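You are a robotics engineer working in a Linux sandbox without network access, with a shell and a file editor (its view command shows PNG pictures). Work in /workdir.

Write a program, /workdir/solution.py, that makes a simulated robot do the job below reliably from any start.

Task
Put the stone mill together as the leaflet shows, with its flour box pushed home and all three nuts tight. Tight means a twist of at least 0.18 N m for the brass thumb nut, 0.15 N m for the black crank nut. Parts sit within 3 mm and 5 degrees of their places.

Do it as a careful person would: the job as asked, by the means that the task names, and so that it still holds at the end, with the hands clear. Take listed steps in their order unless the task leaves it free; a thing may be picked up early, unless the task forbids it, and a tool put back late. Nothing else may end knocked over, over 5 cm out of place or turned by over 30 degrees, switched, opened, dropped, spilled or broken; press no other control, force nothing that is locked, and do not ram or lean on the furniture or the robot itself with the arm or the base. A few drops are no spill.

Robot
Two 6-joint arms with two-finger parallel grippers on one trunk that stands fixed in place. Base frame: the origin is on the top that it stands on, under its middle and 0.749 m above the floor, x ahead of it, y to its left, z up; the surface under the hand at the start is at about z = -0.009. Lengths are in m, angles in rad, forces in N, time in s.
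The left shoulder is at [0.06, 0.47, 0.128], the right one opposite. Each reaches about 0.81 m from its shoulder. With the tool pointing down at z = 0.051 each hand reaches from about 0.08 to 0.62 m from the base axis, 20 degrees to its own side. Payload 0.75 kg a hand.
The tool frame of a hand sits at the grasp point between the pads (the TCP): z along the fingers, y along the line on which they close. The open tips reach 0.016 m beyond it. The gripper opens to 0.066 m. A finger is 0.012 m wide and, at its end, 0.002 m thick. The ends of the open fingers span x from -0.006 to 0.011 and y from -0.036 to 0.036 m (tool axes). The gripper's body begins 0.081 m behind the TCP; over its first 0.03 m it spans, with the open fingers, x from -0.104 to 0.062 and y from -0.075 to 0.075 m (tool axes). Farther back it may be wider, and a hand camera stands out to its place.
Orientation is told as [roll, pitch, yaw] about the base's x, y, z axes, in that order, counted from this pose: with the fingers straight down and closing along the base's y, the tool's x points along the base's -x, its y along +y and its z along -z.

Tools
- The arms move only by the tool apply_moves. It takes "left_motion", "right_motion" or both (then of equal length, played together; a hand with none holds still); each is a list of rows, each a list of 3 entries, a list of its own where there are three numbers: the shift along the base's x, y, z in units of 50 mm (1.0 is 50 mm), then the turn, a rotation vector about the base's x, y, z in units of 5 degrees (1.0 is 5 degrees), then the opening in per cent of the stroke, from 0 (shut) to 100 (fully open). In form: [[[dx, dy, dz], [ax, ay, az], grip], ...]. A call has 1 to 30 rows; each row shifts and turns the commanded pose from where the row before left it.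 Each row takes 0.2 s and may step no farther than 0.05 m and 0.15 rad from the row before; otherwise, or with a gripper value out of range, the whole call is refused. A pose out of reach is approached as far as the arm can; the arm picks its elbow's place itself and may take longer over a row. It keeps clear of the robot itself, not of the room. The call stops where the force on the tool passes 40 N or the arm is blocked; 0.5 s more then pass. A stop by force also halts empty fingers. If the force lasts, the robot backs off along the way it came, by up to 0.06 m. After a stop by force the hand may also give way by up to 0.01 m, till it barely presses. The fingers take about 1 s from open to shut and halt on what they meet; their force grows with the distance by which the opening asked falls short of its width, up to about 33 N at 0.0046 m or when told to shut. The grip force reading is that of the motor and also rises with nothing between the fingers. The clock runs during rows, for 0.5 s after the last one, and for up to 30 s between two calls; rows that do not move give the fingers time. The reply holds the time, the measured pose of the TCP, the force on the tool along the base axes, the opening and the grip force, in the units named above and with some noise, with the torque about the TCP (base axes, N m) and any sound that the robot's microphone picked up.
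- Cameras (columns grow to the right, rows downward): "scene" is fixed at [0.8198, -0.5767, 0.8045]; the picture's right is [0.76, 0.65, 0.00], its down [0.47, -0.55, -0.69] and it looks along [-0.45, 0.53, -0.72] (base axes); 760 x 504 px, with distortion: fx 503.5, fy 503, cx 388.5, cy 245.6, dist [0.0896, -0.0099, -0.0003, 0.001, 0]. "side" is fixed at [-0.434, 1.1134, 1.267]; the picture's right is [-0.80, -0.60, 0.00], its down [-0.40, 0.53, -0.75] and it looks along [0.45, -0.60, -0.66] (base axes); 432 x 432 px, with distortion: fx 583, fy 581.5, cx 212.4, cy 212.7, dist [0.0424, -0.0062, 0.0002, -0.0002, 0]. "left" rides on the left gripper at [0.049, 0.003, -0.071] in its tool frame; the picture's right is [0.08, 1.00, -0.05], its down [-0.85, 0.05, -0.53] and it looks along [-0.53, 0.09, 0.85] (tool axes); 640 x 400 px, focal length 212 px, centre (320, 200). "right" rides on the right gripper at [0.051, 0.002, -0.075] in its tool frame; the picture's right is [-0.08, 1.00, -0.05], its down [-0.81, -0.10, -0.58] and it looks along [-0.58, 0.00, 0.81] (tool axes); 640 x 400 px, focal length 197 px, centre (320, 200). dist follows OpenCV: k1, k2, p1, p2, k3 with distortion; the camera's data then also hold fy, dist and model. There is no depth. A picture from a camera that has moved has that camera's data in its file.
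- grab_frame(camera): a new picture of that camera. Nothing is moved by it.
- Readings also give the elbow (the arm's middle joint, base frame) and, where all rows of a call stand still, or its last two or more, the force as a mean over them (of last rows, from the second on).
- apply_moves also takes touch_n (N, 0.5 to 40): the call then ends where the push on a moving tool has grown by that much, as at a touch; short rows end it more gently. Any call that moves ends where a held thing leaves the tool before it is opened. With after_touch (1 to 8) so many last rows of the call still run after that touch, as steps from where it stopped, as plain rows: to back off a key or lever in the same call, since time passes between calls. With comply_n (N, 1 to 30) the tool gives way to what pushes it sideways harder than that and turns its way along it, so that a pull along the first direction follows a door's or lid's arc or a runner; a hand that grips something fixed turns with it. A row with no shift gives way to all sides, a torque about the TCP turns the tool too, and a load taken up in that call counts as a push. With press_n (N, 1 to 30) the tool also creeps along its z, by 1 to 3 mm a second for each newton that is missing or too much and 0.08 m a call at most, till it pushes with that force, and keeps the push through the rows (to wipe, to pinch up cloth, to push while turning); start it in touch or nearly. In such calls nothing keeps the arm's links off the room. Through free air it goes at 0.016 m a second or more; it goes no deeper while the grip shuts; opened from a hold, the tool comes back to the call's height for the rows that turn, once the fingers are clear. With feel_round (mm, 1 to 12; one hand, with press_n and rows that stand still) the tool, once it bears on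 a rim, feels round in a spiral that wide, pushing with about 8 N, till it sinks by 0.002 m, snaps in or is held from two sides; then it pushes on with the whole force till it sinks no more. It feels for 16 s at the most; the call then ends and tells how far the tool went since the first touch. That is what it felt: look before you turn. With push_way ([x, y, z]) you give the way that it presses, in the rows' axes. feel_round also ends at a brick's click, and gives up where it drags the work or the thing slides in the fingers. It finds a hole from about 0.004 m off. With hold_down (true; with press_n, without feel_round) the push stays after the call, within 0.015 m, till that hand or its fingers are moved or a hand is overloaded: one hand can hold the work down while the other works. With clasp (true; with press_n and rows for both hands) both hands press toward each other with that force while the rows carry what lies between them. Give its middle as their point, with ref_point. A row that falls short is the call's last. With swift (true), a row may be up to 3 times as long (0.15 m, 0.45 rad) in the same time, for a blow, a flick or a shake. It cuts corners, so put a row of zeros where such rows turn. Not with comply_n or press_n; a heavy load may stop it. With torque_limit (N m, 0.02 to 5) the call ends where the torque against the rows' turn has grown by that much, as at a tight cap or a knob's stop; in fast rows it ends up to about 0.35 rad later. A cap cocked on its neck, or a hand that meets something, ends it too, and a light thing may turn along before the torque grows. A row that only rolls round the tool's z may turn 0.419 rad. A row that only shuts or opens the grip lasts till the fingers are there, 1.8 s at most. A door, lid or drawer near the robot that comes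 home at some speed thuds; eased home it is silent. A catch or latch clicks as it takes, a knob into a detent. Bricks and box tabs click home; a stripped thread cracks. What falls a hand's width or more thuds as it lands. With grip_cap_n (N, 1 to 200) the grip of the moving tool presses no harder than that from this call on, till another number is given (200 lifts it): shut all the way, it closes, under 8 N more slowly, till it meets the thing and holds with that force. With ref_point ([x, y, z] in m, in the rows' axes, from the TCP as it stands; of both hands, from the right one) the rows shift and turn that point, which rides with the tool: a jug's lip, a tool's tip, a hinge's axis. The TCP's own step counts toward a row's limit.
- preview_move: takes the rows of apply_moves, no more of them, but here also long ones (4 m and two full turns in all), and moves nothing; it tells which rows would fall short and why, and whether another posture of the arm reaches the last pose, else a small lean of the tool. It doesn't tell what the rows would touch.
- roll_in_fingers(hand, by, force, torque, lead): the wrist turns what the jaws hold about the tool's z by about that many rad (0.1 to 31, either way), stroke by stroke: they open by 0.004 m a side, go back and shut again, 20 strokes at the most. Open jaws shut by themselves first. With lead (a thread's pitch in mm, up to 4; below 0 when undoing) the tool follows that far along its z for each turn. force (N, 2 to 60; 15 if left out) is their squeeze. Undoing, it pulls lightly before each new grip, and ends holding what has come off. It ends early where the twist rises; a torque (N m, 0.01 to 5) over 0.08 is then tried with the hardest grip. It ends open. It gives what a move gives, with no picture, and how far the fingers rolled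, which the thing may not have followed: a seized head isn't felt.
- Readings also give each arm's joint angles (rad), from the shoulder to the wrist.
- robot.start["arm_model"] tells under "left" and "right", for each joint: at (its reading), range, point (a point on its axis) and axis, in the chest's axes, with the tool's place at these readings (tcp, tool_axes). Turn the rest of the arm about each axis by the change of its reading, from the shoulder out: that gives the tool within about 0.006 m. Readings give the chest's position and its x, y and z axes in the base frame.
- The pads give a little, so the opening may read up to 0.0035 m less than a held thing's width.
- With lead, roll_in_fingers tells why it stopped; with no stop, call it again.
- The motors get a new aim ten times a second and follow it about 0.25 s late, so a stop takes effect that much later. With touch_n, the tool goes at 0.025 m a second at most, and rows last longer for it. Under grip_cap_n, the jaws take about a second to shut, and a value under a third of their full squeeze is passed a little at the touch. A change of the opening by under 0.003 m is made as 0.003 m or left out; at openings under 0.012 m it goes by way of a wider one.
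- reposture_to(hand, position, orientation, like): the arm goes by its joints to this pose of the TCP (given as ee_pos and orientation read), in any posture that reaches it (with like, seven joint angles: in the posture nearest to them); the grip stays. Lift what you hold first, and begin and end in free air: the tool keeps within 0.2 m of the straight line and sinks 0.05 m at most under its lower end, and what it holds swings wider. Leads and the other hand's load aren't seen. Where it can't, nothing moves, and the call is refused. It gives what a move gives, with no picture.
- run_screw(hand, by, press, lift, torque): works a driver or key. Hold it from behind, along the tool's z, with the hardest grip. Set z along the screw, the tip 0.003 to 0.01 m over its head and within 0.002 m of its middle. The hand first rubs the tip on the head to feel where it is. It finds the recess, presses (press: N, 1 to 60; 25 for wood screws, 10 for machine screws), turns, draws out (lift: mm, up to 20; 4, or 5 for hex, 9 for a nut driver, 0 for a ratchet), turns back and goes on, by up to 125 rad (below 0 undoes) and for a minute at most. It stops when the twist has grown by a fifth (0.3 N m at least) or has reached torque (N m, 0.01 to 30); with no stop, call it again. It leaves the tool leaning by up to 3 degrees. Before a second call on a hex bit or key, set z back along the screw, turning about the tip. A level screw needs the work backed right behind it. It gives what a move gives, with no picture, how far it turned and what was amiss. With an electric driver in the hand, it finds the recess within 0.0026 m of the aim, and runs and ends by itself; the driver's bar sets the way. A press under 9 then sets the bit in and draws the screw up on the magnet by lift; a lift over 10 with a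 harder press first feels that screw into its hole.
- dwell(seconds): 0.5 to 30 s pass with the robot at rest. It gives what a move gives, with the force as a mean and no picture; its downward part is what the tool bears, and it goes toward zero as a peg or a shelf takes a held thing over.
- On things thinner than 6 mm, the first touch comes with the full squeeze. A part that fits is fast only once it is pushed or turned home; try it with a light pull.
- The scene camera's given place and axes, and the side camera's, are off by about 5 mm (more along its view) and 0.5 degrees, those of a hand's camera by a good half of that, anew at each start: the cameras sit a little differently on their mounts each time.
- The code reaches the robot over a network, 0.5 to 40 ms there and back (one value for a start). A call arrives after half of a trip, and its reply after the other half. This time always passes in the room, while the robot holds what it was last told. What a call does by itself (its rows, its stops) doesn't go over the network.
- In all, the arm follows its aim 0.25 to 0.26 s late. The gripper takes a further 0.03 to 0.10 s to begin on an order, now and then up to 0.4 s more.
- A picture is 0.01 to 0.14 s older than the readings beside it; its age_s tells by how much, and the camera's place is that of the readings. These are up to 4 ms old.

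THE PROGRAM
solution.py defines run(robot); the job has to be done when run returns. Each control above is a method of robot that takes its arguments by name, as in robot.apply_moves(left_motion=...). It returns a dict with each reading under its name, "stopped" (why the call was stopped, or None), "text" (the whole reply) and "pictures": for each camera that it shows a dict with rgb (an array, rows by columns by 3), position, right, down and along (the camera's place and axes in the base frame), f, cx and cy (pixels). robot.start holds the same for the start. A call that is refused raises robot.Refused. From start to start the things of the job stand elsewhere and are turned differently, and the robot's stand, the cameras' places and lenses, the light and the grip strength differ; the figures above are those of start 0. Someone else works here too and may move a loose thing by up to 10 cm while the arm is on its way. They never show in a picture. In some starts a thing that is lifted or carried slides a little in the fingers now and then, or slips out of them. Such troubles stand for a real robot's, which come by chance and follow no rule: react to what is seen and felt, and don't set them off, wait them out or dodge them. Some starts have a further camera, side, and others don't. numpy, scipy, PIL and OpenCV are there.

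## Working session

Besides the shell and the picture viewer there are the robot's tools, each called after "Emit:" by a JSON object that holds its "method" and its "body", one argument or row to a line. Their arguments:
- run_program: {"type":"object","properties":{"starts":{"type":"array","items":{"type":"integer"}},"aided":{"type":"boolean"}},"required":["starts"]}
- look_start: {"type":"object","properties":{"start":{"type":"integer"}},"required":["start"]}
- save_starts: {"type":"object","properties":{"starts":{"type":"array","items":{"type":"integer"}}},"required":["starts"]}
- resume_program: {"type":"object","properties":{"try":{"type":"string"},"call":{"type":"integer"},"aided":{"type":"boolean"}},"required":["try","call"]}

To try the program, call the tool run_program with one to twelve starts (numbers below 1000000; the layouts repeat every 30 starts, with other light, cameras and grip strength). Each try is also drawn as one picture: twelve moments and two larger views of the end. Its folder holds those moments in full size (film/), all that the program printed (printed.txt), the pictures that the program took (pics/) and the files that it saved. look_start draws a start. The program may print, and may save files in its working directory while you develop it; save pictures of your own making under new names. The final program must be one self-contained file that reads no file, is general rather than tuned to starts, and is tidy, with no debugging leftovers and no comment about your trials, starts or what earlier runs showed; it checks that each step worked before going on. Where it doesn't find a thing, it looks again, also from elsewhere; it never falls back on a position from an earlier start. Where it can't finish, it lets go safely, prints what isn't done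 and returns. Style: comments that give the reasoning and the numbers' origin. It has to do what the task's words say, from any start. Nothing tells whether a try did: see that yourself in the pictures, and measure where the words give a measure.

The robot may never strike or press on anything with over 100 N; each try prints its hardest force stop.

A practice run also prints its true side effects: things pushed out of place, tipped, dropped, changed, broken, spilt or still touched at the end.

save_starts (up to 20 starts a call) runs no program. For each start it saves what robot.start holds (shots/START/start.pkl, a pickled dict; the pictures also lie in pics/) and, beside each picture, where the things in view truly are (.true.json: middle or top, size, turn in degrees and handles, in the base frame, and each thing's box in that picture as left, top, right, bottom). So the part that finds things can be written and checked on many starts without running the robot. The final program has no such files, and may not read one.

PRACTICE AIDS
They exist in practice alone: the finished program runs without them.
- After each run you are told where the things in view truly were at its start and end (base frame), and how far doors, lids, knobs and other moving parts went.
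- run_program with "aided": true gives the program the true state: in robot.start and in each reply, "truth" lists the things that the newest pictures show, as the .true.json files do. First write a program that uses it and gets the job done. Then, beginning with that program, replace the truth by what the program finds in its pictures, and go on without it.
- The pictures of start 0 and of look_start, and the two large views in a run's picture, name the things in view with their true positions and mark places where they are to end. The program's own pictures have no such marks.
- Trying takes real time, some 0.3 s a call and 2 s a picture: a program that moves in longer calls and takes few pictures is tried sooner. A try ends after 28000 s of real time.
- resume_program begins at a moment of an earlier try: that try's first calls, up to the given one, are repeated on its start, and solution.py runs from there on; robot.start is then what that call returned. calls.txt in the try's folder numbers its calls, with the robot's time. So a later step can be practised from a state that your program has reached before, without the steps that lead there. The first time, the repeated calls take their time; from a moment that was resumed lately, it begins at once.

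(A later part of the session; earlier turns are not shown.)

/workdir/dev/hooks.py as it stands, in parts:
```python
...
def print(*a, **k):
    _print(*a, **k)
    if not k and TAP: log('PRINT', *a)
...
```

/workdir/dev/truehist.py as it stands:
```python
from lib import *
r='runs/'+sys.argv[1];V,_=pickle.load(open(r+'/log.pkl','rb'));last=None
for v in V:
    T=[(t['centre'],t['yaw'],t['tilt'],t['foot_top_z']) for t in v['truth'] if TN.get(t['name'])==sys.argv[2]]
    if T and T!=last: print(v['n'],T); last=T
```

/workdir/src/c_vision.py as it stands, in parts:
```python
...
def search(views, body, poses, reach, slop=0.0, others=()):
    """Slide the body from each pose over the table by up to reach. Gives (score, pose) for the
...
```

```bash
cd /workdir && awk -F'[][ ]' '$2>=555 && $2<=840' runs/033_start323/out.log | cut -c1-190 | grep -v "settle\|anchor\|  spot" | head -120
```

```text
[555 1191s]  SEEN hopper 1 0.78 [  0.4   0.5 103.6   0.3  -0.1 -89.8] [([0.8, 2.2, 102.9], -144, 0)]
[555 1191s] STATE before pillar cpu 316 ['325100']
[555 1191s] ===== pillar
[555 1191s] REACH pillar left cost 3.1 tilt -20 w 19 [260.   385.    -6.02] -> [328.52  -3.05  99.4 ]
[571 1214s]   hold sup 0.81 n 97 [-0.5  0.1  0.1 -0.  -0.   0. ] w 18.0
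[574 1220s]   hold sup 0.83 n 95 [-0.   0.   0.2 -0.   0.3  0.1] w 18.0
[576 1222s]   hold sup 0.85 n 96 [-0.1  0.   0.1  0.   0.   0. ] w 18.0
[578 1226s]     to [  0.  172.7] err [-1.4  1.1  3.3  0.1 -0.1 -0.1] F [ 12. -20.   6.] 
[579 1227s]     to [ -0.3 180.1] err [-0.5 -0.  -2.1  0.2  0.1 -0.3] F [-11.  15.  -7.] 
[580 1227s]   hold sup 0.83 n 96 [-0.  -0.   0.1 -0.1  0.   0. ] w 18.0
[581 1231s]     to [ -0.3 173.5] err [-1.6  0.1 -0.4 -0.2  0.1 -0.3] F [ 13. -19.   5.] 
[582 1234s]     to [ -0.3 168.8] err [-0.2  0.9  1.2 -0.1 -0.1  0.1] F [-2.  3.  5.] 
[583 1237s]     to [ -0.3 165.7] err [ 0.1 -0.4  3.8 -0.5 -0.   0.1] F [ 7. -9. 18.] 
[584 1238s]     to [  0.  173.7] err [ 0.8  2.6 -1.7  0.6 -0.   0.2] F [-10.  16.  -7.] 
[585 1238s]   hold sup 0.83 n 96 [ 0.6 -0.1 -0.8  0.3  1.2 -0.1] w 18.0
[586 1241s]     to [  0. 167.] err [-1.   0.8  2.2 -0.3 -0.1  0.1] F [ 12. -19.   5.] 
[587 1244s]     to [  0.  164.7] err [ 0.1 -1.4 -0.4 -0.1 -0.2  0.1] F [-3.  4.  1.] 
[588 1246s]     to [  0.  152.3] err [-0.7 -1.  -0.5 -0.1  0.   0.1] F [ 10. -14.   5.] 
[589 1248s]     to [  0.  139.7] err [-0.5 -2.  -1.1 -0.5  0.   0. ] F [ 10. -17.   5.] 
[590 1249s]     to [  0.  126.5] err [-0.3 -2.3 -0.3 -0.7 -0.3 -0. ] F [  5. -10.   8.] 
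[591 1251s]     to [  0.  114.2] err [-0.2 -2.5  1.7 -0.8 -0.3 -0.2] F [ 5. -9.  9.] 
[592 1254s]     to [  0.  111.4] err [-0.2 -2.2 -0.7 -0.4 -0.4 -0. ] F [ 1. -4.  2.] 
[593 1257s]     to [ -0.  106.5] err [-0.4 -2.3  1.4 -0.7 -0.   0. ] F [  8. -15.  14.] 
[594 1257s]   hold sup 0.62 n 34 [-0.1 -0.1  0.  -0.2  0.4  0.1] w 17.8
[594 1257s]  EASE pillar True 17 [ -0.2 -58.2 109.   -0.3   0.3 105.1] [([-0.5, -54.9, 110.1], 81, 1)]
[597 1261s]  SEEN pillar 1 0.75 [  0.1 -56.  110.6  -0.3   0.5 105.1] [([-0.5, -55.9, 110.1], 81, 0)]
[597 1261s] STATE before pillar cpu 322 ['325100']
[597 1261s] ===== pillar
[597 1261s] REACH pillar left cost 2.7 tilt -10 w 19 [153.   128.    -6.02] -> [324.18 104.69  99.4 ]
[614 1280s]   hold sup 0.81 n 95 [ 0.2  0.1  0.7 -0.4  0.   0.1] w 17.8
[617 1284s]   hold sup 0.80 n 97 [ 0.1 -0.1  0.3 -0.   0.3 -0. ] w 17.8
[619 1286s]   hold sup 0.79 n 96 [-0.3  0.1  0.3 -0.1 -0.1  0. ] w 17.8
[621 1291s]     to [  0.  170.9] err [-0.4 -0.6 -2.2 -0.1  0.2 -0. ] F [  9. -15.   4.] 
[622 1294s]     to [  0.  164.6] err [-0.9  0.1  0.  -0.1  0.  -0. ] F [  9. -12.   6.] 
[623 1295s]     to [  0.  152.6] err [-0.6 -0.5 -1.1 -0.3 -0.  -0.5] F [ 2. -4.  5.] 
[624 1297s]     to [  0.  139.4] err [-0.6 -0.9 -1.3 -0.1  0.3 -0.2] F [ 1. -2.  6.] 
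[625 1299s]     to [  0.  126.1] err [-0.6 -1.4  0.7 -0.4 -0.1 -0.3] F [ 0. -2.  6.] 
[626 1301s]     to [  0.  114.8] err [-0.6 -1.2  0.3 -0.3 -0.3 -0. ] F [ 1. -2.  5.] 
[627 1304s]     to [  0.  111.1] err [-0.9 -1.2 -0.5 -0.2 -0.  -0.4] F [ 4. -7.  6.] 
[628 1307s]     to [ -0.  106.6] err [-0.4 -2.3  2.6 -0.6 -0.2 -0.2] F [ 6. -9. 15.] 
[629 1307s]   hold sup 0.65 n 76 [ 0.4  0.7 -0.  -1.   1.2  0.1] w 17.8
[629 1307s]  EASE pillar True 9 [  0.2  55.4 109.6   0.1  -0.8  -0.3] [([0.5, -56.0, 110.1], 81, 0), ([-0.2, 56.3, 110.1], -45, 0)]
[632 1311s]  SEEN pillar 1 0.64 [ -0.3  56.2 109.2   0.9  -0.2  -0. ] [([-0.5, -55.9, 110.1], -59, 0), ([-0.2, 56.3, 110.1], -15, 0)]
[632 1311s] STATE before bridge cpu 328 ['325100']
[632 1311s] ===== bridge
[641 1324s]  SPINDLE [ 0.1  0.6 56.4 -0.9  0.7 90. ] [([-1.4, 1.3, 57.1], 0, 1)]
[641 1324s] REACH bridge left cost 3.6 tilt -10 w 27 [450.    85.    -6.02] -> [326.35  50.82 141.76]
[657 1342s]   hold sup 0.79 n 309 [-0.2 -0.3 -0.9  0.2  0.7  0.1] w 26.4
[660 1350s]   hold sup 0.81 n 311 [ 0.1  0.1 -0.2 -0.8  0.1  0. ] w 26.4
[662 1353s]   hold sup 0.80 n 310 [ 0.1  0.1  0.1 -0.7 -0.1  0.1] w 26.4
[664 1358s]     to [ -2.1 203.6] err [-0.9 -0.7 -3.9  0.1  0.1  0.1] F [ 3. -4.  5.] 
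[665 1361s]     to [ -2.  195.6] err [-0.2  0.4 -3.8  0.1  0.4  0.1] F [ 11. -14.   4.] 
[666 1364s]     to [ -1.8 187.6] err [-0.4  0.3 -2.1  0.2  0.1 -0.2] F [ 10. -15.   5.] 
[667 1367s]     to [ -1.8 181.4] err [-0.6 -0.6 -2.7  0.   0.2  0.1] F [ 11. -16.   3.] 
[668 1370s]     to [  0.  174.6] err [-0.1  0.1  0.6  0.  -0.   0. ] F [-2.  1.  3.] 
[669 1373s]     to [  0.  171.2] err [-1.1 -0.6  1.5 -0.3  0.3 -0.1] F [  6. -10.  14.] 
[670 1376s]     to [  0.  168.7] err [-0.8 -0.9  3.8 -0.6 -0.1 -0.1] F [  7. -11.  16.] 
[671 1376s]     to [ -0.3 176.6] err [-0.5  0.1  0.5 -0.2 -0.   0.2] F [-10.  13.  -7.] 
[672 1376s]   hold sup 0.80 n 296 [-0.2 -0.1 -0.1  0.1  1.  -0.2] w 26.4
[673 1381s]     to [ -0.3 171.7] err [-0.1  0.3 -3.9  0.3  0.2  0.2] F [ 13. -17.   3.] 
[674 1384s]     to [ -0.3 163.4] err [ 0.5 -0.2 -2.3  0.1 -0.1  0.2] F [ 1. -3. -3.] 
[675 1387s]     to [ -0.3 156.7] err [-0.   1.  -0.8  0.2  0.1 -0.1] F [ 11. -15.   3.] 
[676 1390s]    STOP apply_moves stopped in row 12 (left hand): the held thing left the tool; the commanded pose is now the measured one
[677 1392s]     to [ -0.3 151.6] err [ 0.9  0.5  3.8 -0.4 -0.1 -0.1] F [-7.  8. -6.] 
[678 1392s]   hold sup 0.30 n 195 [-0.7  0.3  0.8 -0.  -1.9  0.4] w 8.4
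[678 1392s]  EASE bridge True 15 [  0.6  -0.7 155.4   1.9   0.5 179.7] [([80.1, 10.5, 0.0], 82, 180)]
[682 1396s]  SEEN bridge 1 0.26 [  -0.3    0.3  148.2   -1.3    1.  -179.9] [([80.1, 10.5, 0.0], 82, 180)]
[690 1411s]  SEEN bridge 2 0.26 [  -3.3    1.9  206.2   -1.5    6.1 -179.5] [([80.1, 10.5, 0.0], 82, 180)]
[690 1411s] PRINT At the bridge: the bridge isn't where it was.
[690 1411s] STATE before bridge cpu 343 ['325100']
[690 1411s] ===== bridge
[696 1423s]  SEEN bridge 2 0.25 [ -2.5   2.8 190.2  -1.    9.7 179.5] [([80.1, 10.5, 0.0], 82, 180)]
[718 1465s] TRACKED bridge [322.65  52.42   0.  ] bridge [402.    63.    -1.21] [([0.403, 0.064, -0.001], 84.0, 180, [-0.006, 0.004])]
[725 1483s]  SPINDLE [ 0.1  0.6 56.4  0.3 -1.3 91.1] [([-0.4, 0.2, 57.1], 2, 1)]
[725 1483s] REACH bridge left cost 0.9 tilt 25 w 0 [402.    63.    -6.02] -> [437.   123.62  -6.02]
[740 1527s] PRINT At the bridge: the bridge had to be dragged into reach.
[740 1527s] STATE before bridge cpu 378 ['325100']
[740 1527s] ===== bridge
[756 1549s] TRACKED bridge [437.   123.62  -0.  ] bridge [408.    76.    -1.21] [([0.409, 0.077, -0.001], 80.0, 180, [-0.006, 0.004])]
[763 1568s]  SPINDLE [ 0.1  0.6 56.5  0.3 -1.3 90.6] [([-0.4, 0.2, 57.1], 2, 1)]
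[763 1568s] REACH bridge left cost 0.8 tilt 15 w 0 [408.    76.    -6.02] -> [443.   136.62  -6.02]
[778 1614s] PRINT At the bridge: the bridge had to be dragged into reach.
[778 1614s] STATE before bridge cpu 411 ['325100']
[778 1614s] ===== bridge
[794 1636s] TRACKED bridge [443.   136.62  -0.  ] bridge [414.    88.    -1.21] [([0.409, 0.077, -0.001], 80.0, 180, [-0.006, 0.004])]
[801 1655s]  SPINDLE [ 0.1  0.6 56.4  0.4 -1.3 91.5] [([-0.4, 0.2, 57.1], 2, 1)]
[801 1655s] REACH bridge left cost 6.5 tilt -30 w 25 [414.    88.    -6.02] -> [326.35  50.82 141.76]
[815 1680s]   hold sup 0.74 n 207 [-0.5 -0.2 -0.   0.3  0.1 -0.1] w 24.0
[818 1687s]   hold sup 0.78 n 207 [ 0.2 -0.2 -0.4  0.5  0.1 -0.3] w 24.0
[820 1688s]   hold sup 0.81 n 206 [ 0.   0.   0.   0.3 -0.1 -0.2] w 24.0
[822 1693s]     to [  1.1 203.1] err [-1.1  0.2 -0.7  0.2  0.2  0.1] F [ 11. -12.   3.] 
[823 1696s]     to [  1.1 198.4] err [-2.3  1.3 -3.4  0.5  0.2 -0.1] F [ 3. -4.  4.] 
[824 1699s]     to [  1.  190.9] err [-1.6  1.  -2.5  0.2  0.2 -0. ] F [-2.  2.  3.] 
[825 1702s]     to [  1.  184.3] err [ 0.2  1.9 -3.3  0.4  0.2  0.1] F [1. 1. 3.] 
[826 1704s]     to [  0.  174.5] err [-0.8  0.1 -1.9  0.3 -0.  -0.3] F [  7. -10.   2.] 
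[827 1707s]     to [  0.  168.6] err [-0.1  0.3  0.9 -0.1 -0.1  0.1] F [ 1. -2.  3.] 
[828 1710s]     to [  0.  165.5] err [-0.8  1.  -2.7  0.2 -0.  -0.2] F [-0.  0.  1.] 
[829 1712s]     to [  0.  156.5] err [-0.9 -0.2  0.  -0.1  0.2 -0. ] F [-1.  1.  6.] 
[830 1714s]     to [ -0.  152.5] err [-0.5 -0.4  2.6 -0.5 -0.  -0.2] F [ 3. -3. 12.] 
[831 1717s]     to [ -0.  151.3] err [-0.4 -0.4  3.8 -0.4 -0.1 -0. ] F [ 0.  3. 11.] 
[832 1717s]   hold sup 0.79 n 171 [ 0.6  0.1  0.1 -0.   1.5 -0.4] w 24.0
[832 1717s]  EASE bridge True 11 [  -0.2    0.2  154.1   -1.1    0.  -179.4] [([-0.4, 0.2, 153.7], 91, 179)]
[835 1721s]  SEEN bridge 1 0.78 [  -0.2    0.6  155.2   -1.1    0.  -179.5] [([-0.4, 0.2, 153.7], 91, 180)]
[835 1721s] STATE before thumb nut cpu 432 ['325100']
[835 1721s] ===== thumb nut
[835 1721s] REACH thumb nut right cost 2.6 tilt -20 w 25 [ 155.   -302.     -6.02] -> [328.52  -3.05 151.39]
```

```bash
cd /workdir && grep -A2 "left the tool" runs/02[7-9]*/out.log runs/03*/out.log | grep -v "^--\|settle" | cut -c6-190 | sed 's/apply_moves stopped in row//; s/; the commanded pose.*//' | head -90
```

```text
029_start180/out.log:[352 726s]    STOP  4 (left hand): the held thing left the tool
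029_start180/out.log-[353 727s] PRINT At the bush: the bush slipped out of the fingers.
029_start180/out.log-[373 753s] IDENT 5 1/1 bush:1^90
029_start182/out.log:[201 462s]    STOP  4 (left hand): the held thing left the tool
029_start182/out.log-[202 464s] PRINT At the box: the box slipped out of the fingers.
029_start182/out.log-[222 486s] IDENT 5 1/1 box:4
029_start182/out.log:[233 508s]    STOP  4 (left hand): the held thing left the tool
029_start182/out.log-[234 510s] PRINT At the box: the box slipped out of the fingers.
029_start182/out.log-[254 531s] IDENT 5 1/1 box:3
029_start203/out.log:[321 651s]    STOP  4 (left hand): the held thing left the tool
029_start203/out.log-[322 653s] PRINT At the bush: the bush slipped out of the fingers.
029_start203/out.log-[342 675s] IDENT 5 1/1 bush:1^90
030_start219/out.log:[911 1746s]    STOP  5 (right hand): the held thing left the tool
030_start219/out.log-[912 1748s] PRINT At the thumb nut: the thumb nut slipped out of the fingers.
030_start219/out.log-[931 1771s] IDENT 5 1/1 thumb nut:3
030_start222/out.log:[207 553s]    STOP  1 (right hand): the held thing left the tool
030_start222/out.log-[208 554s] PRINT At the box: the casing slipped out of the fingers.
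030_start222/out.log-[230 590s] IDENT 5 1/1 casing:6
031_start240/out.log:[505 1075s]    STOP  10 (left hand): the held thing left the tool
031_start240/out.log-[506 1077s]     to [  1.6 100.6] err [-3.1  1.2  9.1 -0.8  1.4 -1.6] F [-0.  4.  4.] 
031_start240/out.log-[508 1078s]  EASE runner None 47 None [([-11.5, -2.5, 102.3], -23, 9)]
031_start247/out.log:[321 680s]    STOP  4 (left hand): the held thing left the tool
031_start247/out.log-[322 681s] PRINT At the box: the box slipped out of the fingers.
031_start247/out.log-[341 706s] TRACKED box [121.63 244.22   0.  ] box [121.1  250.25  10.08] [([0.127, 0.251, 0.01], 151.0, 0, [-0.009, 0.029])]
032_start270/out.log:[1101 2176s]    STOP  6 (right hand): the held thing left the tool
032_start270/out.log-[1102 2178s] PRINT At the crank: the crank slipped out of the fingers.
032_start270/out.log-[1102 2178s] STATE before crank cpu 351 ['344200']
032_start281/out.log:[352 798s]    STOP  4 (left hand): the held thing left the tool
032_start281/out.log-[353 799s] PRINT At the bush: the bush slipped out of the fingers.
032_start281/out.log-[353 799s] STATE before bush cpu 250 ['326912']
032_start288/out.log:[745 1455s]    STOP  4 (left hand): the held thing left the tool
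032_start288/out.log-[746 1456s] PRINT At the hopper: the hopper slipped out of the fingers.
032_start288/out.log-[746 1456s] STATE before hopper cpu 349 ['473912']
033_start301/out.log:[211 531s]    STOP  4 (left hand): the held thing left the tool
033_start301/out.log-[212 532s] PRINT At the box: the box slipped out of the fingers.
033_start301/out.log-[212 532s] STATE before box cpu 188 ['327880']
033_start323/out.log:[676 1390s]    STOP  12 (left hand): the held thing left the tool
033_start323/out.log-[677 1392s]     to [ -0.3 151.6] err [ 0.9  0.5  3.8 -0.4 -0.1 -0.1] F [-7.  8. -6.] 
033_start323/out.log-[678 1392s]   anchor [-0.5 -0.7  0.4  0.4 -0.3  0.2]
033_start325/out.log:[623 1289s]    STOP  12 (left hand): the held thing left the tool
033_start325/out.log-[623 1289s]    SOUND heard: thud
033_start325/out.log-[624 1290s] PRINT At the pillar: the pillar slipped out of the fingers.
033_start326/out.log:[442 969s]    STOP  5 (left hand): the held thing left the tool
033_start326/out.log-[443 970s] PRINT At the casing: the casing slipped out of the fingers.
033_start326/out.log-[443 970s] STATE before casing cpu 286 ['322092']
```

```bash
cd /workdir && awk '/===== spindle$/{f=1} /===== runner/{f=0} f' runs/033_start317/out.log | cut -c1-190 | grep -v "settle\|anchor\|STATE\|    to " | head -60; for s in 323 327; do awk '/===== spindle$/{f=1} /===== runner/{f=0} f' runs/033_start$s/out.log | cut -c1-190 | grep "spot\|REACH\|PRINT"| head -16; done; python dev/truehist.py 033_start317 spindle | head -5
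```

```text
[391 900s] ===== spindle
[391 900s] REACH spindle left cost 2.4 tilt 30 w 9 [ 161.   -131.     -1.89] -> [231.54  75.93  48.65]
[397 914s]   spot spindle sup 0.66 n 74 [ 1.7  1.3  0.  -0.2 -0.4 -0.7] z 3.9 
[399 916s]   spot spindle sup 0.68 n 98 [-0.5 -2.5  0.3 -0.9  1.1 45.7] z 4.2 
[399 916s] PRINT At the spindle: the spindle lies otherwise than planned.
[399 916s] ===== spindle
[399 916s] REACH spindle right cost 2.4 tilt 30 w 9 [ 162.22 -132.15   -1.57] -> [231.54  75.93  48.65]
[410 944s]   spot spindle sup 0.57 n 55 [ 4.   1.8 -0.2  0.1  0.  74.3] z 4.0 
[410 944s] PRINT At the spindle: the spindle lies otherwise than planned.
[410 944s] ===== spindle
[410 944s] REACH spindle left cost 2.4 tilt 30 w 9 [ 166.26 -130.35   -1.75] -> [231.54  75.93  48.65]
[421 970s]   spot spindle sup 0.70 n 60 [-1.6  0.2 -0.1 -0.4 -0.2 46.1] z 3.9 
[421 970s] PRINT At the spindle: the spindle lies otherwise than planned.
[421 970s] ===== spindle
[421 970s] REACH spindle right cost 2.5 tilt 30 w 9 [ 164.69 -130.13   -1.84] -> [231.54  75.93  48.65]
[432 997s]   spot spindle sup 0.58 n 52 [ 0.1  3.2 -0.1 -0.1  0.3 60.1] z 3.8 
[432 997s] PRINT At the spindle: the spindle lies otherwise than planned.
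[432 997s] ===== spindle
[432 997s] REACH spindle left cost 2.4 tilt 30 w 9 [ 164.79 -126.92   -1.98] -> [231.54  75.93  48.65]
[442 1022s]   spot spindle sup 0.72 n 64 [-4.7 -3.3  0.2 -0.8  1.6 14.4] z 3.9 
[442 1022s] PRINT At the spindle: the spindle lies otherwise than planned.
[442 1022s] ===== spindle
[442 1022s] REACH spindle right cost 2.5 tilt 30 w 9 [ 160.1  -130.21   -1.8 ] -> [231.54  75.93  48.65]
[451 1043s]   spot spindle sup 0.57 n 55 [ 0.1 -3.1  0.2 -0.6  0.7 32.3] z 4.1 
[451 1043s] PRINT At the spindle: the spindle lies otherwise than planned.
[451 1043s] ===== spindle
[451 1043s] REACH spindle left cost 2.5 tilt -30 w 9 [ 160.16 -133.3    -1.64] -> [231.54  75.93  48.65]
[460 1064s]   spot spindle sup 0.69 n 250 [ 2.2  3.1 -0.3  1.5 -0.4 46. ] z 3.8 
[460 1064s] PRINT At the spindle: the spindle lies otherwise than planned.
[460 1064s] ===== spindle
[460 1064s] REACH spindle right cost 2.5 tilt -20 w 9 [ 162.32 -130.15   -1.94] -> [231.54  75.93  48.65]
[469 1084s]   spot spindle sup 0.68 n 211 [ 0.9 -1.2  0.1  0.2 -0.   1.2] z 3.9 
[471 1086s]   spot spindle sup 0.66 n 254 [ 0.2  0.2 -0.8  0.1 -0.1  1.2] z 3.1 
[477 1092s]   hold sup 0.59 n 247 [-1.3 -0.6  0.1  0.4 -0.4 -0.1] w 8.7
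[481 1099s]   hold sup 0.60 n 245 [-0.   0.3 -0.1 -0.1 -0.2  0.2] w 8.7
[483 1100s]   hold sup 0.57 n 247 [ 0.6  0.  -0.4  0.1 -0.2  0.5] w 8.7
[488 1110s]   hold sup 0.57 n 232 [ 0.5  0.1  0.6 -0.1  0.1 -0.4] w 8.7
[488 1110s]  EASE spindle True 4 [ -0.9   1.7  56.   -0.1   0.4 -89.7] [([1.5, 8.7, 56.9], 0, 1)]
[491 1113s]  SEEN spindle 1 0.59 [  0.3  -0.5  56.6   0.1  -0.2 -89.2] [([2.5, 6.6, 56.9], 0, 0)]
[363 806s] REACH spindle right cost 2.8 tilt 30 w 9 [387.   -98.    -2.17] -> [326.35  50.82  48.38]
[369 821s]   spot spindle sup 0.72 n 84 [ 2.9  0.6 -0.4 -0.5 -0.5 17.7] z 3.5 
[369 821s] PRINT At the spindle: the spindle lies otherwise than planned.
[369 821s] REACH spindle right cost 2.7 tilt 30 w 9 [389.94 -97.35  -2.52] -> [326.35  50.82  48.38]
[374 837s]   spot spindle sup 0.68 n 63 [-3.1  1.2 -0.4  0.8  1.3 30. ] z 3.1 
[374 837s] PRINT At the spindle: the spindle lies otherwise than planned.
[374 837s] REACH spindle right cost 2.7 tilt 30 w 9 [386.86 -96.12  -2.93] -> [326.35  50.82  48.38]
[379 852s]   spot spindle sup 0.74 n 79 [ 1.   0.4 -0.2  0.4 -0.9 75.1] z 2.9 
[379 852s] PRINT At the spindle: the spindle lies otherwise than planned.
[379 852s] REACH spindle right cost 2.9 tilt -30 w 9 [387.84 -95.72  -3.15] -> [326.35  50.82  48.38]
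[383 864s]   spot spindle sup 0.75 n 216 [-0.2 -1.4 -0.4 -0.2 -0.4 -0.2] z 2.5 
[385 866s]   spot spindle sup 0.73 n 261 [ 1.3  0.5 -0.5  0.1 -0.2 -1.1] z 1.9 
[400 835s] REACH spindle right cost 3.1 tilt 40 w 10 [ 343.   -155.     -1.39] -> [392.97  51.55  52.42]
[407 852s]   spot spindle sup 0.63 n 117 [ 4.1  1.  -0.1 -0.5 -0.4 72.9] z 4.0 
[407 852s] PRINT At the spindle: the spindle lies otherwise than planned.
[407 852s] REACH spindle right cost 3.1 tilt 40 w 10 [ 347.08 -154.04   -1.53] -> [392.97  51.55  52.42]
[412 868s]   spot spindle sup 0.63 n 118 [-1.2  0.2 -0.1 -0.7  0.7 71.8] z 3.9 
[412 868s] PRINT At the spindle: the spindle lies otherwise than planned.
[412 868s] REACH spindle right cost 3.0 tilt 40 w 10 [ 345.86 -153.87   -1.61] -> [392.97  51.55  52.42]
[417 884s]   spot spindle sup 0.63 n 111 [-0.1 -0.2  0.1 -0.1  0.3  4.5] z 3.9 
[419 886s]   spot spindle sup 0.67 n 146 [ 1.7 -1.  -0.1 -0.5 -0.6  3.7] z 3.9 
3 [([0.171, -0.128, 0.07], -40.0, 0, [-0.002, 0.141])]
477 [([0.17, -0.13, 0.129], -40.0, 0, [0.058, 0.201])]
481 [([0.239, 0.079, 0.169], -52.0, 1, [0.098, 0.241])]
483 [([0.238, 0.077, 0.155], -52.0, 0, [0.084, 0.227])]
488 [([0.239, 0.08, 0.121], -51.0, 1, [0.049, 0.192])]
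```

```bash
cd /workdir && cat src/h_plans.py; for r in runs/03[1-3]_*; do awk '/===== spindle$/{f=1} /===== runner/{f=0} f' $r/out.log | grep "REACH spindle\|hold\|EASE" | awk -v r=$r '/REACH/{s=$8" "$9;h=""} /hold/{h=h" | "$7" "$8" "$9" "$10" "$11" "$12" "$13} /EASE/{print r,s,$5,$6,h}' | cut -c6-200; done
```

```text
# ======================================================================================
# Choosing the arm, the hold and, where one move won't do, a place to set a part down
# ======================================================================================

TAKE_SPARE, DROP_SPARE = 0.016, 0.010  # the fingers' opening beyond a part's width
HOVER = 0.03                           # how far over its first gate a carried part arrives


@functools.cache
def hold_poses(shape, scale, hold, steepest):
    """A hold's tool poses in the part's frame, tilted about the pads by up to so many degrees."""
    about, slant, flip, tilt = np.radians(combinations(hold.turns, hold.slants, [0, 180],
                                                       range(-steepest, steepest + 1, 10)))
    size = scale * MM
    poses = (shift(hold.axis * size) @ turn(2, about) @ shift(*np.multiply(hold.point, size))
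             @ turn(0, slant) @ turn(2, flip) @ turn(1, np.pi + tilt) @ shift(*-PAD))
    # Leaning fingers must not cut into a curved wall by more than the pads give.
    fingers = fingertip_shape(hold.width * scale).points[::6] * MM
    return [pose for pose in poses if shape.distance(apply(pose, fingers) / size).min() > -1.7]


def toppled(part):
    return lean(part.pose) > 45 * DEG


def grasps(part, holds=None):
    """All tool poses (in the part's frame) that hold it, with each one's width and cost. A part
    that lies flat may leave the fingertips less depth above the table."""
    steepest, backs = (160, (0, 3)) if toppled(part) else (70, (0,))
    found = [(pose @ shift(z=-back * MM), hold.width * part.scale * MM, hold.cost + back / 3)
             for hold, back in itertools.product(holds or HOLDS[part.name], backs)
             for pose in hold_poses(part.shape, part.scale, hold, steepest)]
    return map(np.array, zip(*found))


def alike(name, pose):
    """All poses in which a part looks as it does in this one."""
    return pose @ turn(2, np.arange(LOOKS[name]) * 2 * np.pi / LOOKS[name])


def most_like(pose, poses):
    """The one of the poses that is turned most nearly like this one."""
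    return poses[np.sum(poses[:, :3, :3] * pose[:3, :3], (1, 2)).argmax()]


def ways_to_set_down(part):
    """Upright; a toppled part also on the side that is most nearly down already."""
    models = ways_to_lie(part.name, part.scale)
    sides = [model.at(pose) for model in models for pose in alike(part.name, model.pose)
             if toppled(part) and abs(lean(pose) - 90 * DEG) < 10 * DEG]
    sides.sort(key=lambda side: -side.pose[2, :3] @ part.pose[2, :3])
    return [model for model in models if not toppled(model)] + sides[:1]


def leaning(tools):
    """The cost of a tool's lean, steep beyond 60 degrees, and of that of the camera's sight of
    the fingertips: from the side, it can't tell well how far off a held part is."""
    tool, sight = np.pi - lean(tools), np.pi - lean(tools @ turn(1, -27 * DEG))
    return tool ** 2 + tool ** 8 + (sight / 1.25) ** 8


class Plan:
    """An arm, its tool's pose in a part's frame, the width held, and where the part is to go."""

    def __init__(self, cost=np.inf, arm=None, grasp=None, width=None, goal=None):
        self.cost, self.arm, self.grasp, self.width, self.goal = cost, arm, grasp, width, goal


class Planner(Surveyor):
    """Costs are on one scale: an easy move costs about 2, and each drawback (a joint at its
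    limit, a full reach, no room to spare, a posture that has just failed) adds up to 2."""

    def in_mill(self, place, yaw=0.0):
        """The pose for a place in the mill's frame and mm."""
        return self.base.pose @ shift(*np.multiply(place, self.scale * MM)) @ turn(2, yaw)

    def strain(self, arm, tools, way):
        """What it costs to work at tool poses and along a way from them: infinite out of reach;
        high for a leaning tool, a joint near its limit or a long reach (a soft, sticky arm)."""
        joints = arm.solve(tools)
        least = np.minimum(slack(joints), slack(arm.solve(shift(*way) @ tools)))
        cost = leaning(tools) + 2 * loads(joints)[0] + 2 * np.exp(-np.abs(least) / 0.12)
        for bad in (bad for side, bad in self.shunned if side is arm):
            cost += 2 * np.exp(-norm((joints - bad) * [2, 2, 2, 2, 2, 1]) ** 2)
        return np.where(least > 0.03, cost, np.inf)

    def effort(self, arm, tools, openings, way, ignore, other=()):
        """The strain, and more where the open gripper has little room beside other things."""
        cost = self.strain(arm, tools, way)
        openings = np.broadcast_to(np.minimum(openings, STROKE), cost.shape)
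        along = np.arange(0.003, norm(way), 0.03)
        for opening, gone in itertools.product(np.unique(openings), along):
            chosen = np.isfinite(cost) & (openings == opening)
            if chosen.any():
                poses, back = np.unique(tools[chosen].round(5), axis=0, return_inverse=True)
                room = self.room(arm, arm.solve(shift(*gone * unit(way)) @ poses), opening,
                                 ignore=ignore, floor=0.003, other=other)[back.ravel()]
                spread = 0.005 if gone < 0.01 else 0.008
                cost[chosen] += np.where(room > 0.002, 2 * np.exp(-np.abs(room) / spread), np.inf)
        return cost

    def lift_way(self, part):
        """The spindle has to come out of its block first."""
        return UP * (0.06 if part.name == "spindle" else 0.045)

    def plan(self, part, goals, way, now=None, holds=None):
        """The cheapest way to bring a part (from the pose now) to one of the goals in one move."""
        holds, widths, extra = grasps(part, holds)
        now, best = part.pose if now is None else now, Plan()
        for arm in self.arms:
            take = self.effort(arm, now @ holds, widths + TAKE_SPARE, self.lift_way(part), [part])
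            able = np.flatnonzero(np.isfinite(take))
            if len(able):
                cost = (extra + take / 2)[able] + self.effort(
                    arm, goals[:, None] @ holds[able], widths[able] + DROP_SPARE, way, [part])
                goal, k = np.unravel_index(cost.argmin(), cost.shape)
                if cost.min() < best.cost:
                    best = Plan(cost.min(), arm, holds[able[k]], widths[able[k]], goals[goal])
        return best

    def lane(self):
        """The room that the box needs in front of the mill."""
        return Body("lane", LANE, self.base.pose, self.scale)

    def free_places(self, part, model, shy_of=()):
        """Poses on the table between the arms for a part that lies like the model: two fingers'
        width from all else, and a hand's width more from the things that it is shy of."""
        x, y, z = combinations(np.arange(0.12, 0.55, 0.035), np.arange(-0.42, 0.43, 0.035),
                               [self.table + 0.005])
        room = np.min([body.distance(np.c_[x, y, z]) - 0.02 * (body is self.base)
                       - 0.09 * (body in shy_of) for body in [*self.others(part), self.lane()]], 0)
        free = room > norm(model.to_world(model.shape.corners)[:, :2]).max() + 0.025
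        looks = 1 if toppled(model) else LOOKS[part.name]
        yaws = np.radians(range(0, 360 // looks, 15 if looks > 1 else 20))
        places = shift(x[free], y[free], self.table)[:, None] @ turn(2, yaws) @ model.pose
        return places.reshape(-1, 4, 4)

    def plan_by_table(self, part, goals, way, shy_of=()):
        """A move to a free place from which the goals are reached; its cost is that of both.
        A toppled part is stood up there, or laid on its side in a handier direction."""
        holds, widths, extra = grasps(part)
        lift, best = self.lift_way(part), Plan()
        takes = [self.effort(arm, part.pose @ holds, widths + TAKE_SPARE, lift, [part]) / 2
                 for arm in self.arms]
        puts = [extra + self.effort(arm, goals[:, None] @ holds, widths + DROP_SPARE, way,
                                    [part]).min(0) for arm in self.arms]

        def roughly(places, other_ends):
            """For each place, the cost of a move that has one end there."""
            costs = []
            for arm, known in zip(self.arms, other_ends):
                few = np.argsort(known + leaning(places[0] @ holds) / 2)[:40]
                costs.append(known[few] + self.strain(arm, places[:, None] @ holds[few], lift) / 2)
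            return np.min(costs, (0, 2))

        for model in ways_to_set_down(part):
            places = self.free_places(part, model, shy_of)
            if not len(places):
                continue
            rough = roughly(places, takes) + roughly(places, puts)
            for _ in range(12):
                if rough.min() >= best.cost - 1:
                    break
                place = places[rough.argmin()]
                rough[norm(places[:, :3, 3] - place[:3, 3]) < 0.05] = np.inf
                first = self.plan(part, alike(part.name, place), lift)
                first.cost = first.cost / 2 + self.plan(part, goals, way, place).cost
                best = min(best, first, key=lambda plan: plan.cost)
        return best

    def hooks(self, part, way):
        """Points at which the shut fingertips can drag a part that way, with their costs: 3 mm
        deep in a flat part's holes, or else just over the table behind the part."""
        top = part.shape.high[2]
        holes = [part.to_world([*hole.middle[:2], top - 3]) for hole in part.shape.holes]
        behind = part.middle - np.outer(np.arange(0, 0.12, 0.002), unit(way))
        behind = [behind[np.argmax(part.distance(behind) > gap)] for gap in (0.01, 0.03)]
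        return ([(point, 0) for point in holes if top < 20 and not toppled(part)]
                + [(np.r_[point[:2], self.table + 0.002], 3) for point in behind])

    def plan_drag(self, part):
        """Where to hook a part, and where to drag it: nearer to the shoulder and into the open."""
        best, cramped = Plan(), min(gap_to(self.others(part), part) - 0.002, 0.01)
        about, tilt = np.radians(combinations(range(0, 360, 15), range(-65, 66, 10)))
        lowest = shift(-PAD[0] + 0.0049 * np.sign(tilt), 0, -0.016)  # the tips' lower corner
        for way in 0.07 * turn(2, np.arange(0, 360, 30) * DEG)[:, :3, 0]:
            gaps = [gap_to(self.others(part), part.at(shift(*share * way) @ part.pose))
                    for share in (0.3, 0.6, 1)]
            hooks = self.hooks(part, way) if min(gaps) > cramped else []
            for (point, cost), arm in itertools.product(hooks, self.arms):
                tools = shift(*point) @ turn(2, about) @ turn(1, np.pi + tilt) @ lowest
                tips = apply(tools, gripper_balls(0)[:, :3])
                clear = np.all(part.distance(tips) > gripper_balls(0)[:, 3] - 0.003 * (not cost), 1)
                costs = np.where(clear, self.effort(arm, tools, 0, way, [part]), np.inf)
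                farther = way @ unit(part.middle - arm.shoulder)
                costs += cost + 30 * farther - 40 * min(gaps[-1], 0.04)
                if costs.min() < best.cost:
                    best = Plan(costs.min(), arm, inverse(part.pose) @ tools[costs.argmin()], 0,
                                shift(*way) @ part.pose)
        return best
031_start240 tilt 40 True 5  | 148 [ 0.8 0.3 -1.2 0.1 -0.3 | 136 [-0.9 -0.4 0.1 0.2 -0.1 0.1] | 132 [-0.4 -0.6 0.3 0.2 -0. 0.1] | 132 [-1.1 0.2 -1. 0. -0.8 -0.1]
031_start251 tilt 50 True 5  | 195 [ 0.1 -0.1 -0.2 0.1 -0.2 | 189 [-0.2 -0.2 0.5 -0. -0.1 0.2] | 195 [-0.1 0.5 0.6 -0.2 0.1 -0.1] | 182 [-0.1 0.2 0.9 -0.1 0.3 -0.1]
031_start259 tilt 30 True 5  | 77 [-1.2 0.8 -0.3 -0.4 -0.6 -0.3] | 76 [ 1.7 0.8 0.3 -0.4 0.5 | 77 [-0.9 0.4 -0.7 -0.1 -0.4 -0.1] | 79 [-0.5 1.6 -0.7 -0.7 -0.3 -0.4]
031_start262 tilt -20 True 6  | 274 [-1. 0.2 0.5 -0. -0.4 0.4] | 274 [ 0.4 -0. -0.2 -0. 0. | 275 [-0.2 0.1 0.2 -0.1 -0.1 0.1] | 260 [ 3. 0.7 -0.5 -0.3 1.4
032_start270 tilt 40 True 9  | 154 [ 1.5 0.1 -0.6 -0.2 0.4 | 162 [-7.3 0.8 -3.9 -0.4 -3.9 -0.1] | 163 [-0.9 -0.9 -0.1 0.1 -0.4 0.4] | 166 [-0.5 -0.4 -1.7 0. -1. 0.2] | 170 [-1.2 -1.6 -1.2 0.4 -0.
032_start274 tilt 40 True 10  | 150 [-0. 0.5 0.7 -0.3 -0.1 0.2] | 160 [-8.7 0.9 -2.4 -0.6 -3.5 0. | 162 [ 1.4 0.1 1.3 -0.3 0.5 | 157 [-0.6 -0.4 -1.3 -0.1 -0.5 0.3] | 158 [ 0.3 -0.1 0. -0.4 0.1
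032_start276 tilt 40 True 5  | 176 [ 0.5 0.9 1.5 -0.4 0.8 | 179 [-0.1 0.3 -0.4 -0.1 -0.2 -0.1] | 178 [ 0.5 -0.1 0.5 0.1 0.3 | 162 [-5.3 1.9 0. -0.8 -2. -0.3]
032_start277 tilt -20 True 7  | 238 [-0.5 -0. 0. -0. -0.2 0.1] | 243 [ 0.4 -0.1 -0. 0.1 0.2 | 241 [ 0.1 0.1 -0.1 -0.1 0.1 | 221 [ 0. -0.5 0. 0.3 -0.1
032_start281 tilt 50 True 5  | 183 [ 0.3 0.1 1.2 0.3 0.6 | 181 [-0.2 0.4 -0.1 0.2 -0.2 -0.3] | 180 [-0.2 -0.2 -0. 0.3 -0.1 -0.2] | 167 [-1.2 0.1 -1. 0.1 -0.7 -0.1]
032_start282 tilt 30 True 10  | 73 [ 1.3 -1. 3.1 0.5 1.1 | 97 [-11.2 -0.2 3.6 0. -3.3 0.1] | 99 [-2.8 -0.9 -1.3 0.3 -1.2 0.2] | 97 [-3.6 -1.5 -2.3 0.6 -2.1 0.3] | 100 [ 0.4 0.2 -0.5 0.1 -0.5
032_start284 tilt -30 True 6  | 179 [-0.7 -0.2 0.3 0.2 -0.5 -0.2] | 185 [ 0.4 0.1 -0.3 -0.1 0.4 | 182 [-0.1 0.2 -0.5 -0.1 0.3 0.1] | 164 [ 2. 0.5 -1.3 -0.3 1.2
032_start285 tilt 40 True 15  | 125 [-1.1 1.1 -0. -0.5 -0.5 -0.2] | 124 [-0.7 0.4 -0.3 -0.4 -0.3 0.1] | 116 [-2.9 1.6 -1.9 -0.5 -1.3 -0.5] | 119 [-0.6 0.9 -0.7 -0.2 -0.6 -0.3] | 116 [ 0.7 0.7 0.9
032_start288 tilt 50 True 11  | 49 [ 9.7 0.3 13.5 -0.1 10.5 | 19 [26. -0.2 26.8 0.1 17. 0.1] | 0 [0. 0. 0. 0. 0. 0.] | 0 [0. 0. 0. 0. 0. 0.] | 0 [0. 0. 0. 0. 0. 0.] | 0 [0. 0. 0. 0. 0. 0.]
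032_start288 tilt 50 True 5  | 141 [ 0.5 -0.1 -1. -0. 0.1 | 142 [-0.1 0.8 0. -0.2 0. -0.4] | 143 [ 0.2 -0.1 0.2 0.1 0.1 | 143 [ 0.5 0.6 0.1 -0.3 0.4
032_start289 tilt 30 True 13  | 55 [ 2. 0.5 0.9 -0.1 0.8 | 52 [ 0.2 -0.6 0.2 0.4 0.2 | 51 [-0.3 0.3 -0.2 -0.1 -0.1 -0.1] | 60 [-0.5 0.1 -0.5 0. -0.6 -0.1] | 50 [-2.4 -0.5 -0.7 0.2 -1.1 0.2] | 45 
032_start290 tilt -10 True 6  | 220 [-0.1 -0.6 -0.4 0.2 -0.1 -0.2] | 214 [-0.1 -0. 0.7 0. 0.2 -0.3] | 213 [ 0.2 0. -0.5 -0.1 0.1 | 199 [-0.3 -0.2 -0.1 0. -0.3 -0.1]
032_start291 tilt 30 True 5  | 88 [-2.7 -0.1 -0.9 0.2 -1.2 -0.1] | 93 [-0.3 1.3 0. -0.4 0. -0.4] | 93 [ 0.9 0.9 0.5 -0.2 0.5 | 96 [ 1.9 0.5 1.1 -0.3 0.7
033_start301 tilt -20 True 5  | 144 [-0.8 -0.1 0.3 -0.1 -0.5 0.2] | 146 [ 0.1 0.1 -0.2 -0. 0.1 | 145 [ 0. -0. -0.1 0. 0. | 129 [ 0.7 -0.1 -0.2 0. 0.3
033_start302 tilt -20 True 5  | 160 [-1.2 -0.1 0.4 0. -0.7 -0. | 160 [ 0.2 0.2 -0.1 -0.2 0.1 | 161 [-0.6 -0.2 0.2 0.1 -0.3 -0.1] | 145 [ 2.2 0.2 -0.8 -0.1 1.1
033_start303 tilt -20 True 6  | 198 [-1.1 0. -0.3 -0.1 0.3 0.2] | 200 [ 1.4 0. -0.4 -0.1 0.5 | 200 [-1. 0. 0.2 -0.1 -0.5 -0.1] | 175 [-0. 0.3 0.4 -0.2 -0.1 0.1]
033_start317 tilt -20 True 4  | 247 [-1.3 -0.6 0.1 0.4 -0.4 -0.1] | 245 [-0. 0.3 -0.1 -0.1 -0.2 0.2] | 247 [ 0.6 0. -0.4 0.1 -0.2 | 232 [ 0.5 0.1 0.6 -0.1 0.1
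033_start322 tilt -20 True 5  | 199 [-1.6 0. -0.2 0. -0. -0.1] | 201 [ 0.5 -0. -0.4 -0.1 0.2 | 201 [-0.4 -0. -0.1 -0.1 -0.1 -0.2] | 181 [ 1.7 -0.1 -0.7 -0.1 0.9
033_start323 tilt -30 True 5  | 197 [-2.3 -0.4 -0.4 0.1 -0.2 -0.2] | 193 [ 0.5 0.1 -0.6 0.1 0.1 | 194 [-0.2 -0. -0. 0.1 -0.2 0.1] | 174 [-0. 0.3 0. -0.2 -0.1 0.
033_start324 tilt -20 True 5  | 228 [-0.4 0.7 0.4 -0.4 0.1 -0. | 228 [ 0.8 -0.2 -0.2 -0. 0.6 | 229 [-0.3 -0.1 -0.1 0. 0.2 -0.1] | 210 [-0. -0.5 -0.5 0.2 0.2 -0.2]
033_start325 tilt 40 True 10  | 130 [ 1.2 0.6 1. -0.1 0.3 | 127 [-0.6 1.1 -0.4 -0.5 -0.4 -0.4] | 127 [-2.9 1.9 -0.4 -0.8 -1.4 -0.5] | 120 [ 0.2 0. 0.5 -0.2 0.2 | 122 [-0.6 0.9 -0.2 -0.4 -0.3 -0.4
033_start326 tilt 40 True 8  | 152 [-5.1 0.1 2.3 -0.5 -1.8 0.2] | 154 [-5. -0.3 -2.6 -0.4 -2.2 0.5] | 144 [ 1.7 0.9 2.3 -0.4 1.1 | 148 [-2.6 -0.4 -3.1 -0.2 -2. 0.4] | 148 [-1.4 0.3 -1.6 -0.4 -1. 
033_start327 tilt 40 True 5  | 124 [-0.3 0.1 0.5 -0.1 -0. 0.1] | 118 [ 0.9 -0.7 1.4 0.2 0.6 | 120 [ 0.3 -0.2 0.5 0. 0.2 | 117 [-1.6 0.3 -0.2 -0.1 -0.6 -0.1]
033_start328 tilt 40 True 6  | 75 [ 0.6 -1.4 0.6 0.9 0.4 | 70 [ 0.2 -0.1 0.2 0.1 0.2 | 68 [ 0.8 -0.2 0.4 0.2 0.4 | 73 [ 1. -0.8 0.2 0.5 0.4
033_start329 tilt 30 True 6  | 68 [ 0.8 0.4 0.1 -0.1 -0. | 68 [ 0.4 0.1 -0.1 -0. 0.1 | 65 [-0.2 -0.1 -0.1 0.1 -0.1 -0.1] | 85 [-0.1 0.7 -0.5 -0.4 -0.7 -0.
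```

```bash
cd /workdir && python - <<'E'
import re,glob
w=lambda a:(a+45)%90-45
for f in sorted(glob.glob('runs/03[0-3]*/out.log')):
    step=None;row=[]
    for l in open(f):
        m=re.search(r'===== (.*)',l)
        if m: step=m[1]
        m=re.search(r'SPINDLE \[(.*?)\] \[\(\[.*?\], (-?\d+), (\d+)',l)
        if m: row.append('%s %.0f/%.0f'%(step[:3],w(float(m[1].split()[5])),w(int(m[2]))))
    if row: print(f[5:-8],'  '.join(row))
E
awk -F'[][ ]' '$2>=735 && $2<=770' runs/033_start325/out.log | cut -c1-190 | grep -v "  spot" | head -50
```

```text
032_start270 run 0/3  run 2/3  bri 3/2  cra 4/3  cra 4/3
032_start274 run -5/-6  run -7/-6  bri -6/-9  bri -6/-8  cra -9/-8
032_start276 run -2/-2  run -2/-2  bri -0/-2  cra -2/-2
032_start277 run 0/0  bri -1/0  cra 0/0
032_start281 run 1/2  bri 3/3  cra 2/1
032_start282 run -6/-4  run -5/-4  bri -4/-4  cra -3/-5
032_start284 run 0/-1  run -0/-1  bri 0/1  bri -8/1  cra -1/0
032_start285 run -3/-4  run -3/-4  bri -3/-3  cra -4/-3
032_start288 run -2/-2  run -1/-2  bri -3/-2  cra -0/0
032_start289 run 4/4  run 5/4  bri 4/4  cra 4/5
032_start290 run 0/1  bri -1/0  cra -1/0
032_start291 run 4/5  bri 5/4  cra 6/4
033_start301 run 0/1  run -1/1  bri -0/0  cra -2/0
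033_start302 run -2/1  run -2/1  bri -4/-2  cra -6/-2
033_start303 run -1/2  bri -1/-1  bri -2/-1  bri -2/-1  cra -2/-1
033_start317 run 0/0  bri 0/0  cra 4/1
033_start322 run 3/2  run 1/2  bri 3/2  cra 2/2
033_start323 run -0/1  run 1/1  bri 0/0  bri 1/2  bri 1/2  bri 2/2  cra 1/2
033_start324 run 2/1  bri 2/1  cra 3/2
033_start325 run -1/-1  run -2/-1  bri -5/-2  bri 17/1  cra 5/-1
033_start326 run -5/-5  run -4/-5  bri -6/-5  cra -4/-4
033_start327 run 5/5  run 5/5  bri 7/6  cra 9/-21  cra -9/-14  cra -13/-14  cra -14/-15
033_start328 run 2/4  bri -2/-1  cra -3/0
033_start329 run 12/15  run 14/15  bri 10/15  cra 14/15
[735 1480s]     to [ -1.5 201.6] err [ 0.1  1.4  5.   0.9 -0.1 -0.3] F [ -8. -11.   0.] 
[736 1481s]     to [  0.5 210.8] err [-0.2 -1.4 -1.9 -0.  -0.   0.2] F [-12. -16.  -8.] 
[737 1481s]   anchor [-0.   0.4 -0.5 -0.2 -0.   0. ]
[737 1481s]   hold sup 0.73 n 389 [-0.   0.   0.  -0.1  0.1 -0. ] w 25.8
[738 1485s]     to [  0.5 202.8] err [-1.6  0.9  3.4  0.3  0.1  0.1] F [-1.  0.  7.] 
[739 1488s]     to [  0.5 200.9] err [ 1.   0.8  4.8  0.6 -0.1 -0.3] F [ -8. -10.   1.] 
[740 1489s]     to [ -0.8 210. ] err [-0.4 -0.6 -3.2 -0.3  0.   0.1] F [-10. -17.  -5.] 
[741 1489s]   anchor [ 0.   0.1  0.9  0.1 -0.1  0. ]
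[741 1489s]   hold sup 0.73 n 390 [ 0.2 -0.   0.   0.   0.7 -0. ] w 25.8
[742 1493s]     to [ -0.8 201.9] err [-0.4  1.1  5.3  0.6 -0.1  0.1] F [-0. -1.  8.] 
[743 1494s]     to [ -1.2 211.4] err [ 0.1 -0.4 -1.5 -0.1  0.  -0.2] F [ 3.  6. -6.] 
[744 1494s]   anchor [-0.4  0.5 -0.7  0.1 -0.   0.1]
[744 1494s]   hold sup 0.72 n 390 [-0.1 -0.  -0.   0.   0.2  0. ] w 25.8
[745 1498s]     to [ -1.2 203. ] err [-0.2  1.2  3.4  0.4 -0.3  0. ] F [4. 5. 8.] 
[746 1501s]     to [ -1.2 200.4] err [-0.3  1.6  4.7  0.7  0.1 -0.2] F [1. 2. 8.] 
[747 1504s]     to [ -1.2 199.3] err [-0.5  1.   4.6  0.7  0.1 -0. ] F [-2. -3.  6.] 
[748 1507s]     to [ -1.2 198.1] err [ 0.7  0.5  1.3  0.3 -0.3 -0.1] F [3. 3. 8.] 
[749 1510s]     to [ -1.2 193.4] err [-0.3 -0.2  2.6  0.4 -0.1  0. ] F [3. 3. 9.] 
[750 1512s]     to [ -1.2 190. ] err [ 0.7 -0.5  3.7  0.5  0.1 -0.3] F [-10. -16.  -0.] 
[751 1515s]     to [ -1.2 187.9] err [ 0.9 -0.2  5.2  0.6  0.  -0.4] F [ 4.  4. 11.] 
[752 1516s]     to [  1.1 197.3] err [-1.  -0.9 -2.7 -0.1  0.1 -0. ] F [-10. -16.  -4.] 
[753 1516s]   anchor [-0.5 -2.7 -0.4  0.5 -0.2 -0. ]
[753 1516s]   hold sup 0.77 n 378 [ 2.  -0.1 -0.  -0.5 20.6  0.3] w 25.8
[754 1520s]     to [  1.  189.1] err [-0.3 -1.6  4.8  0.9 -0.2 -0.4] F [ -8. -18.  -2.] 
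[755 1523s]     to [  1.  187.8] err [ 1.8 -1.1  4.2  0.6 -0.2 -0.3] F [ -6. -13.   1.] 
[756 1526s]     to [  1.  185.9] err [ 2.5 -1.2  5.4  0.6 -0.2 -0.6] F [ -7. -18.   2.] 
[757 1527s]     to [ -2.1 195.7] err [ 3.6 -4.3  8.3  0.6 -1.  -0.3] F [ -2. -10. -11.] 
[758 1527s]   anchor [ 0.9 -0.9  0.4 -0.4  0.2  0.3]
[758 1527s]   hold sup 0.81 n 289 [ 2.6  0.3 -0.9  0.4 31.1 -1.6] w 26.0
[759 1532s]     to [ -2.1 200.1] err [-36.9 -84.2 -36.4  -0.1   0.1  -0.2] F [ -2. -10.  -3.] 
[759 1532s]  EASE bridge False 41 [-43.7 -90.4 161.4   0.1  -0.1 179.8] [([-6.4, -10.9, 161.6], 92, 33)]
[760 1535s] PRINT At the bridge: the bridge doesn't go on.
[760 1535s] STATE before bridge cpu 361 ['327940']
[760 1535s] ===== bridge
[764 1546s]   hold sup 0.72 n 308 [-0.6 -0.1  0.7 -0.3 -8.7  0.7] w 25.8
[765 1548s]    STOP apply_moves stopped in row 4 (right hand): the force on the tool passed its limit at 50 N (the readings are from after the stop); the commanded pose is now the measured o
[768 1551s]    STOP apply_moves stopped in row 4 (right hand): the force on the tool passed its limit at 59 N (the readings are from after the stop); the commanded pose is now the measured o
```

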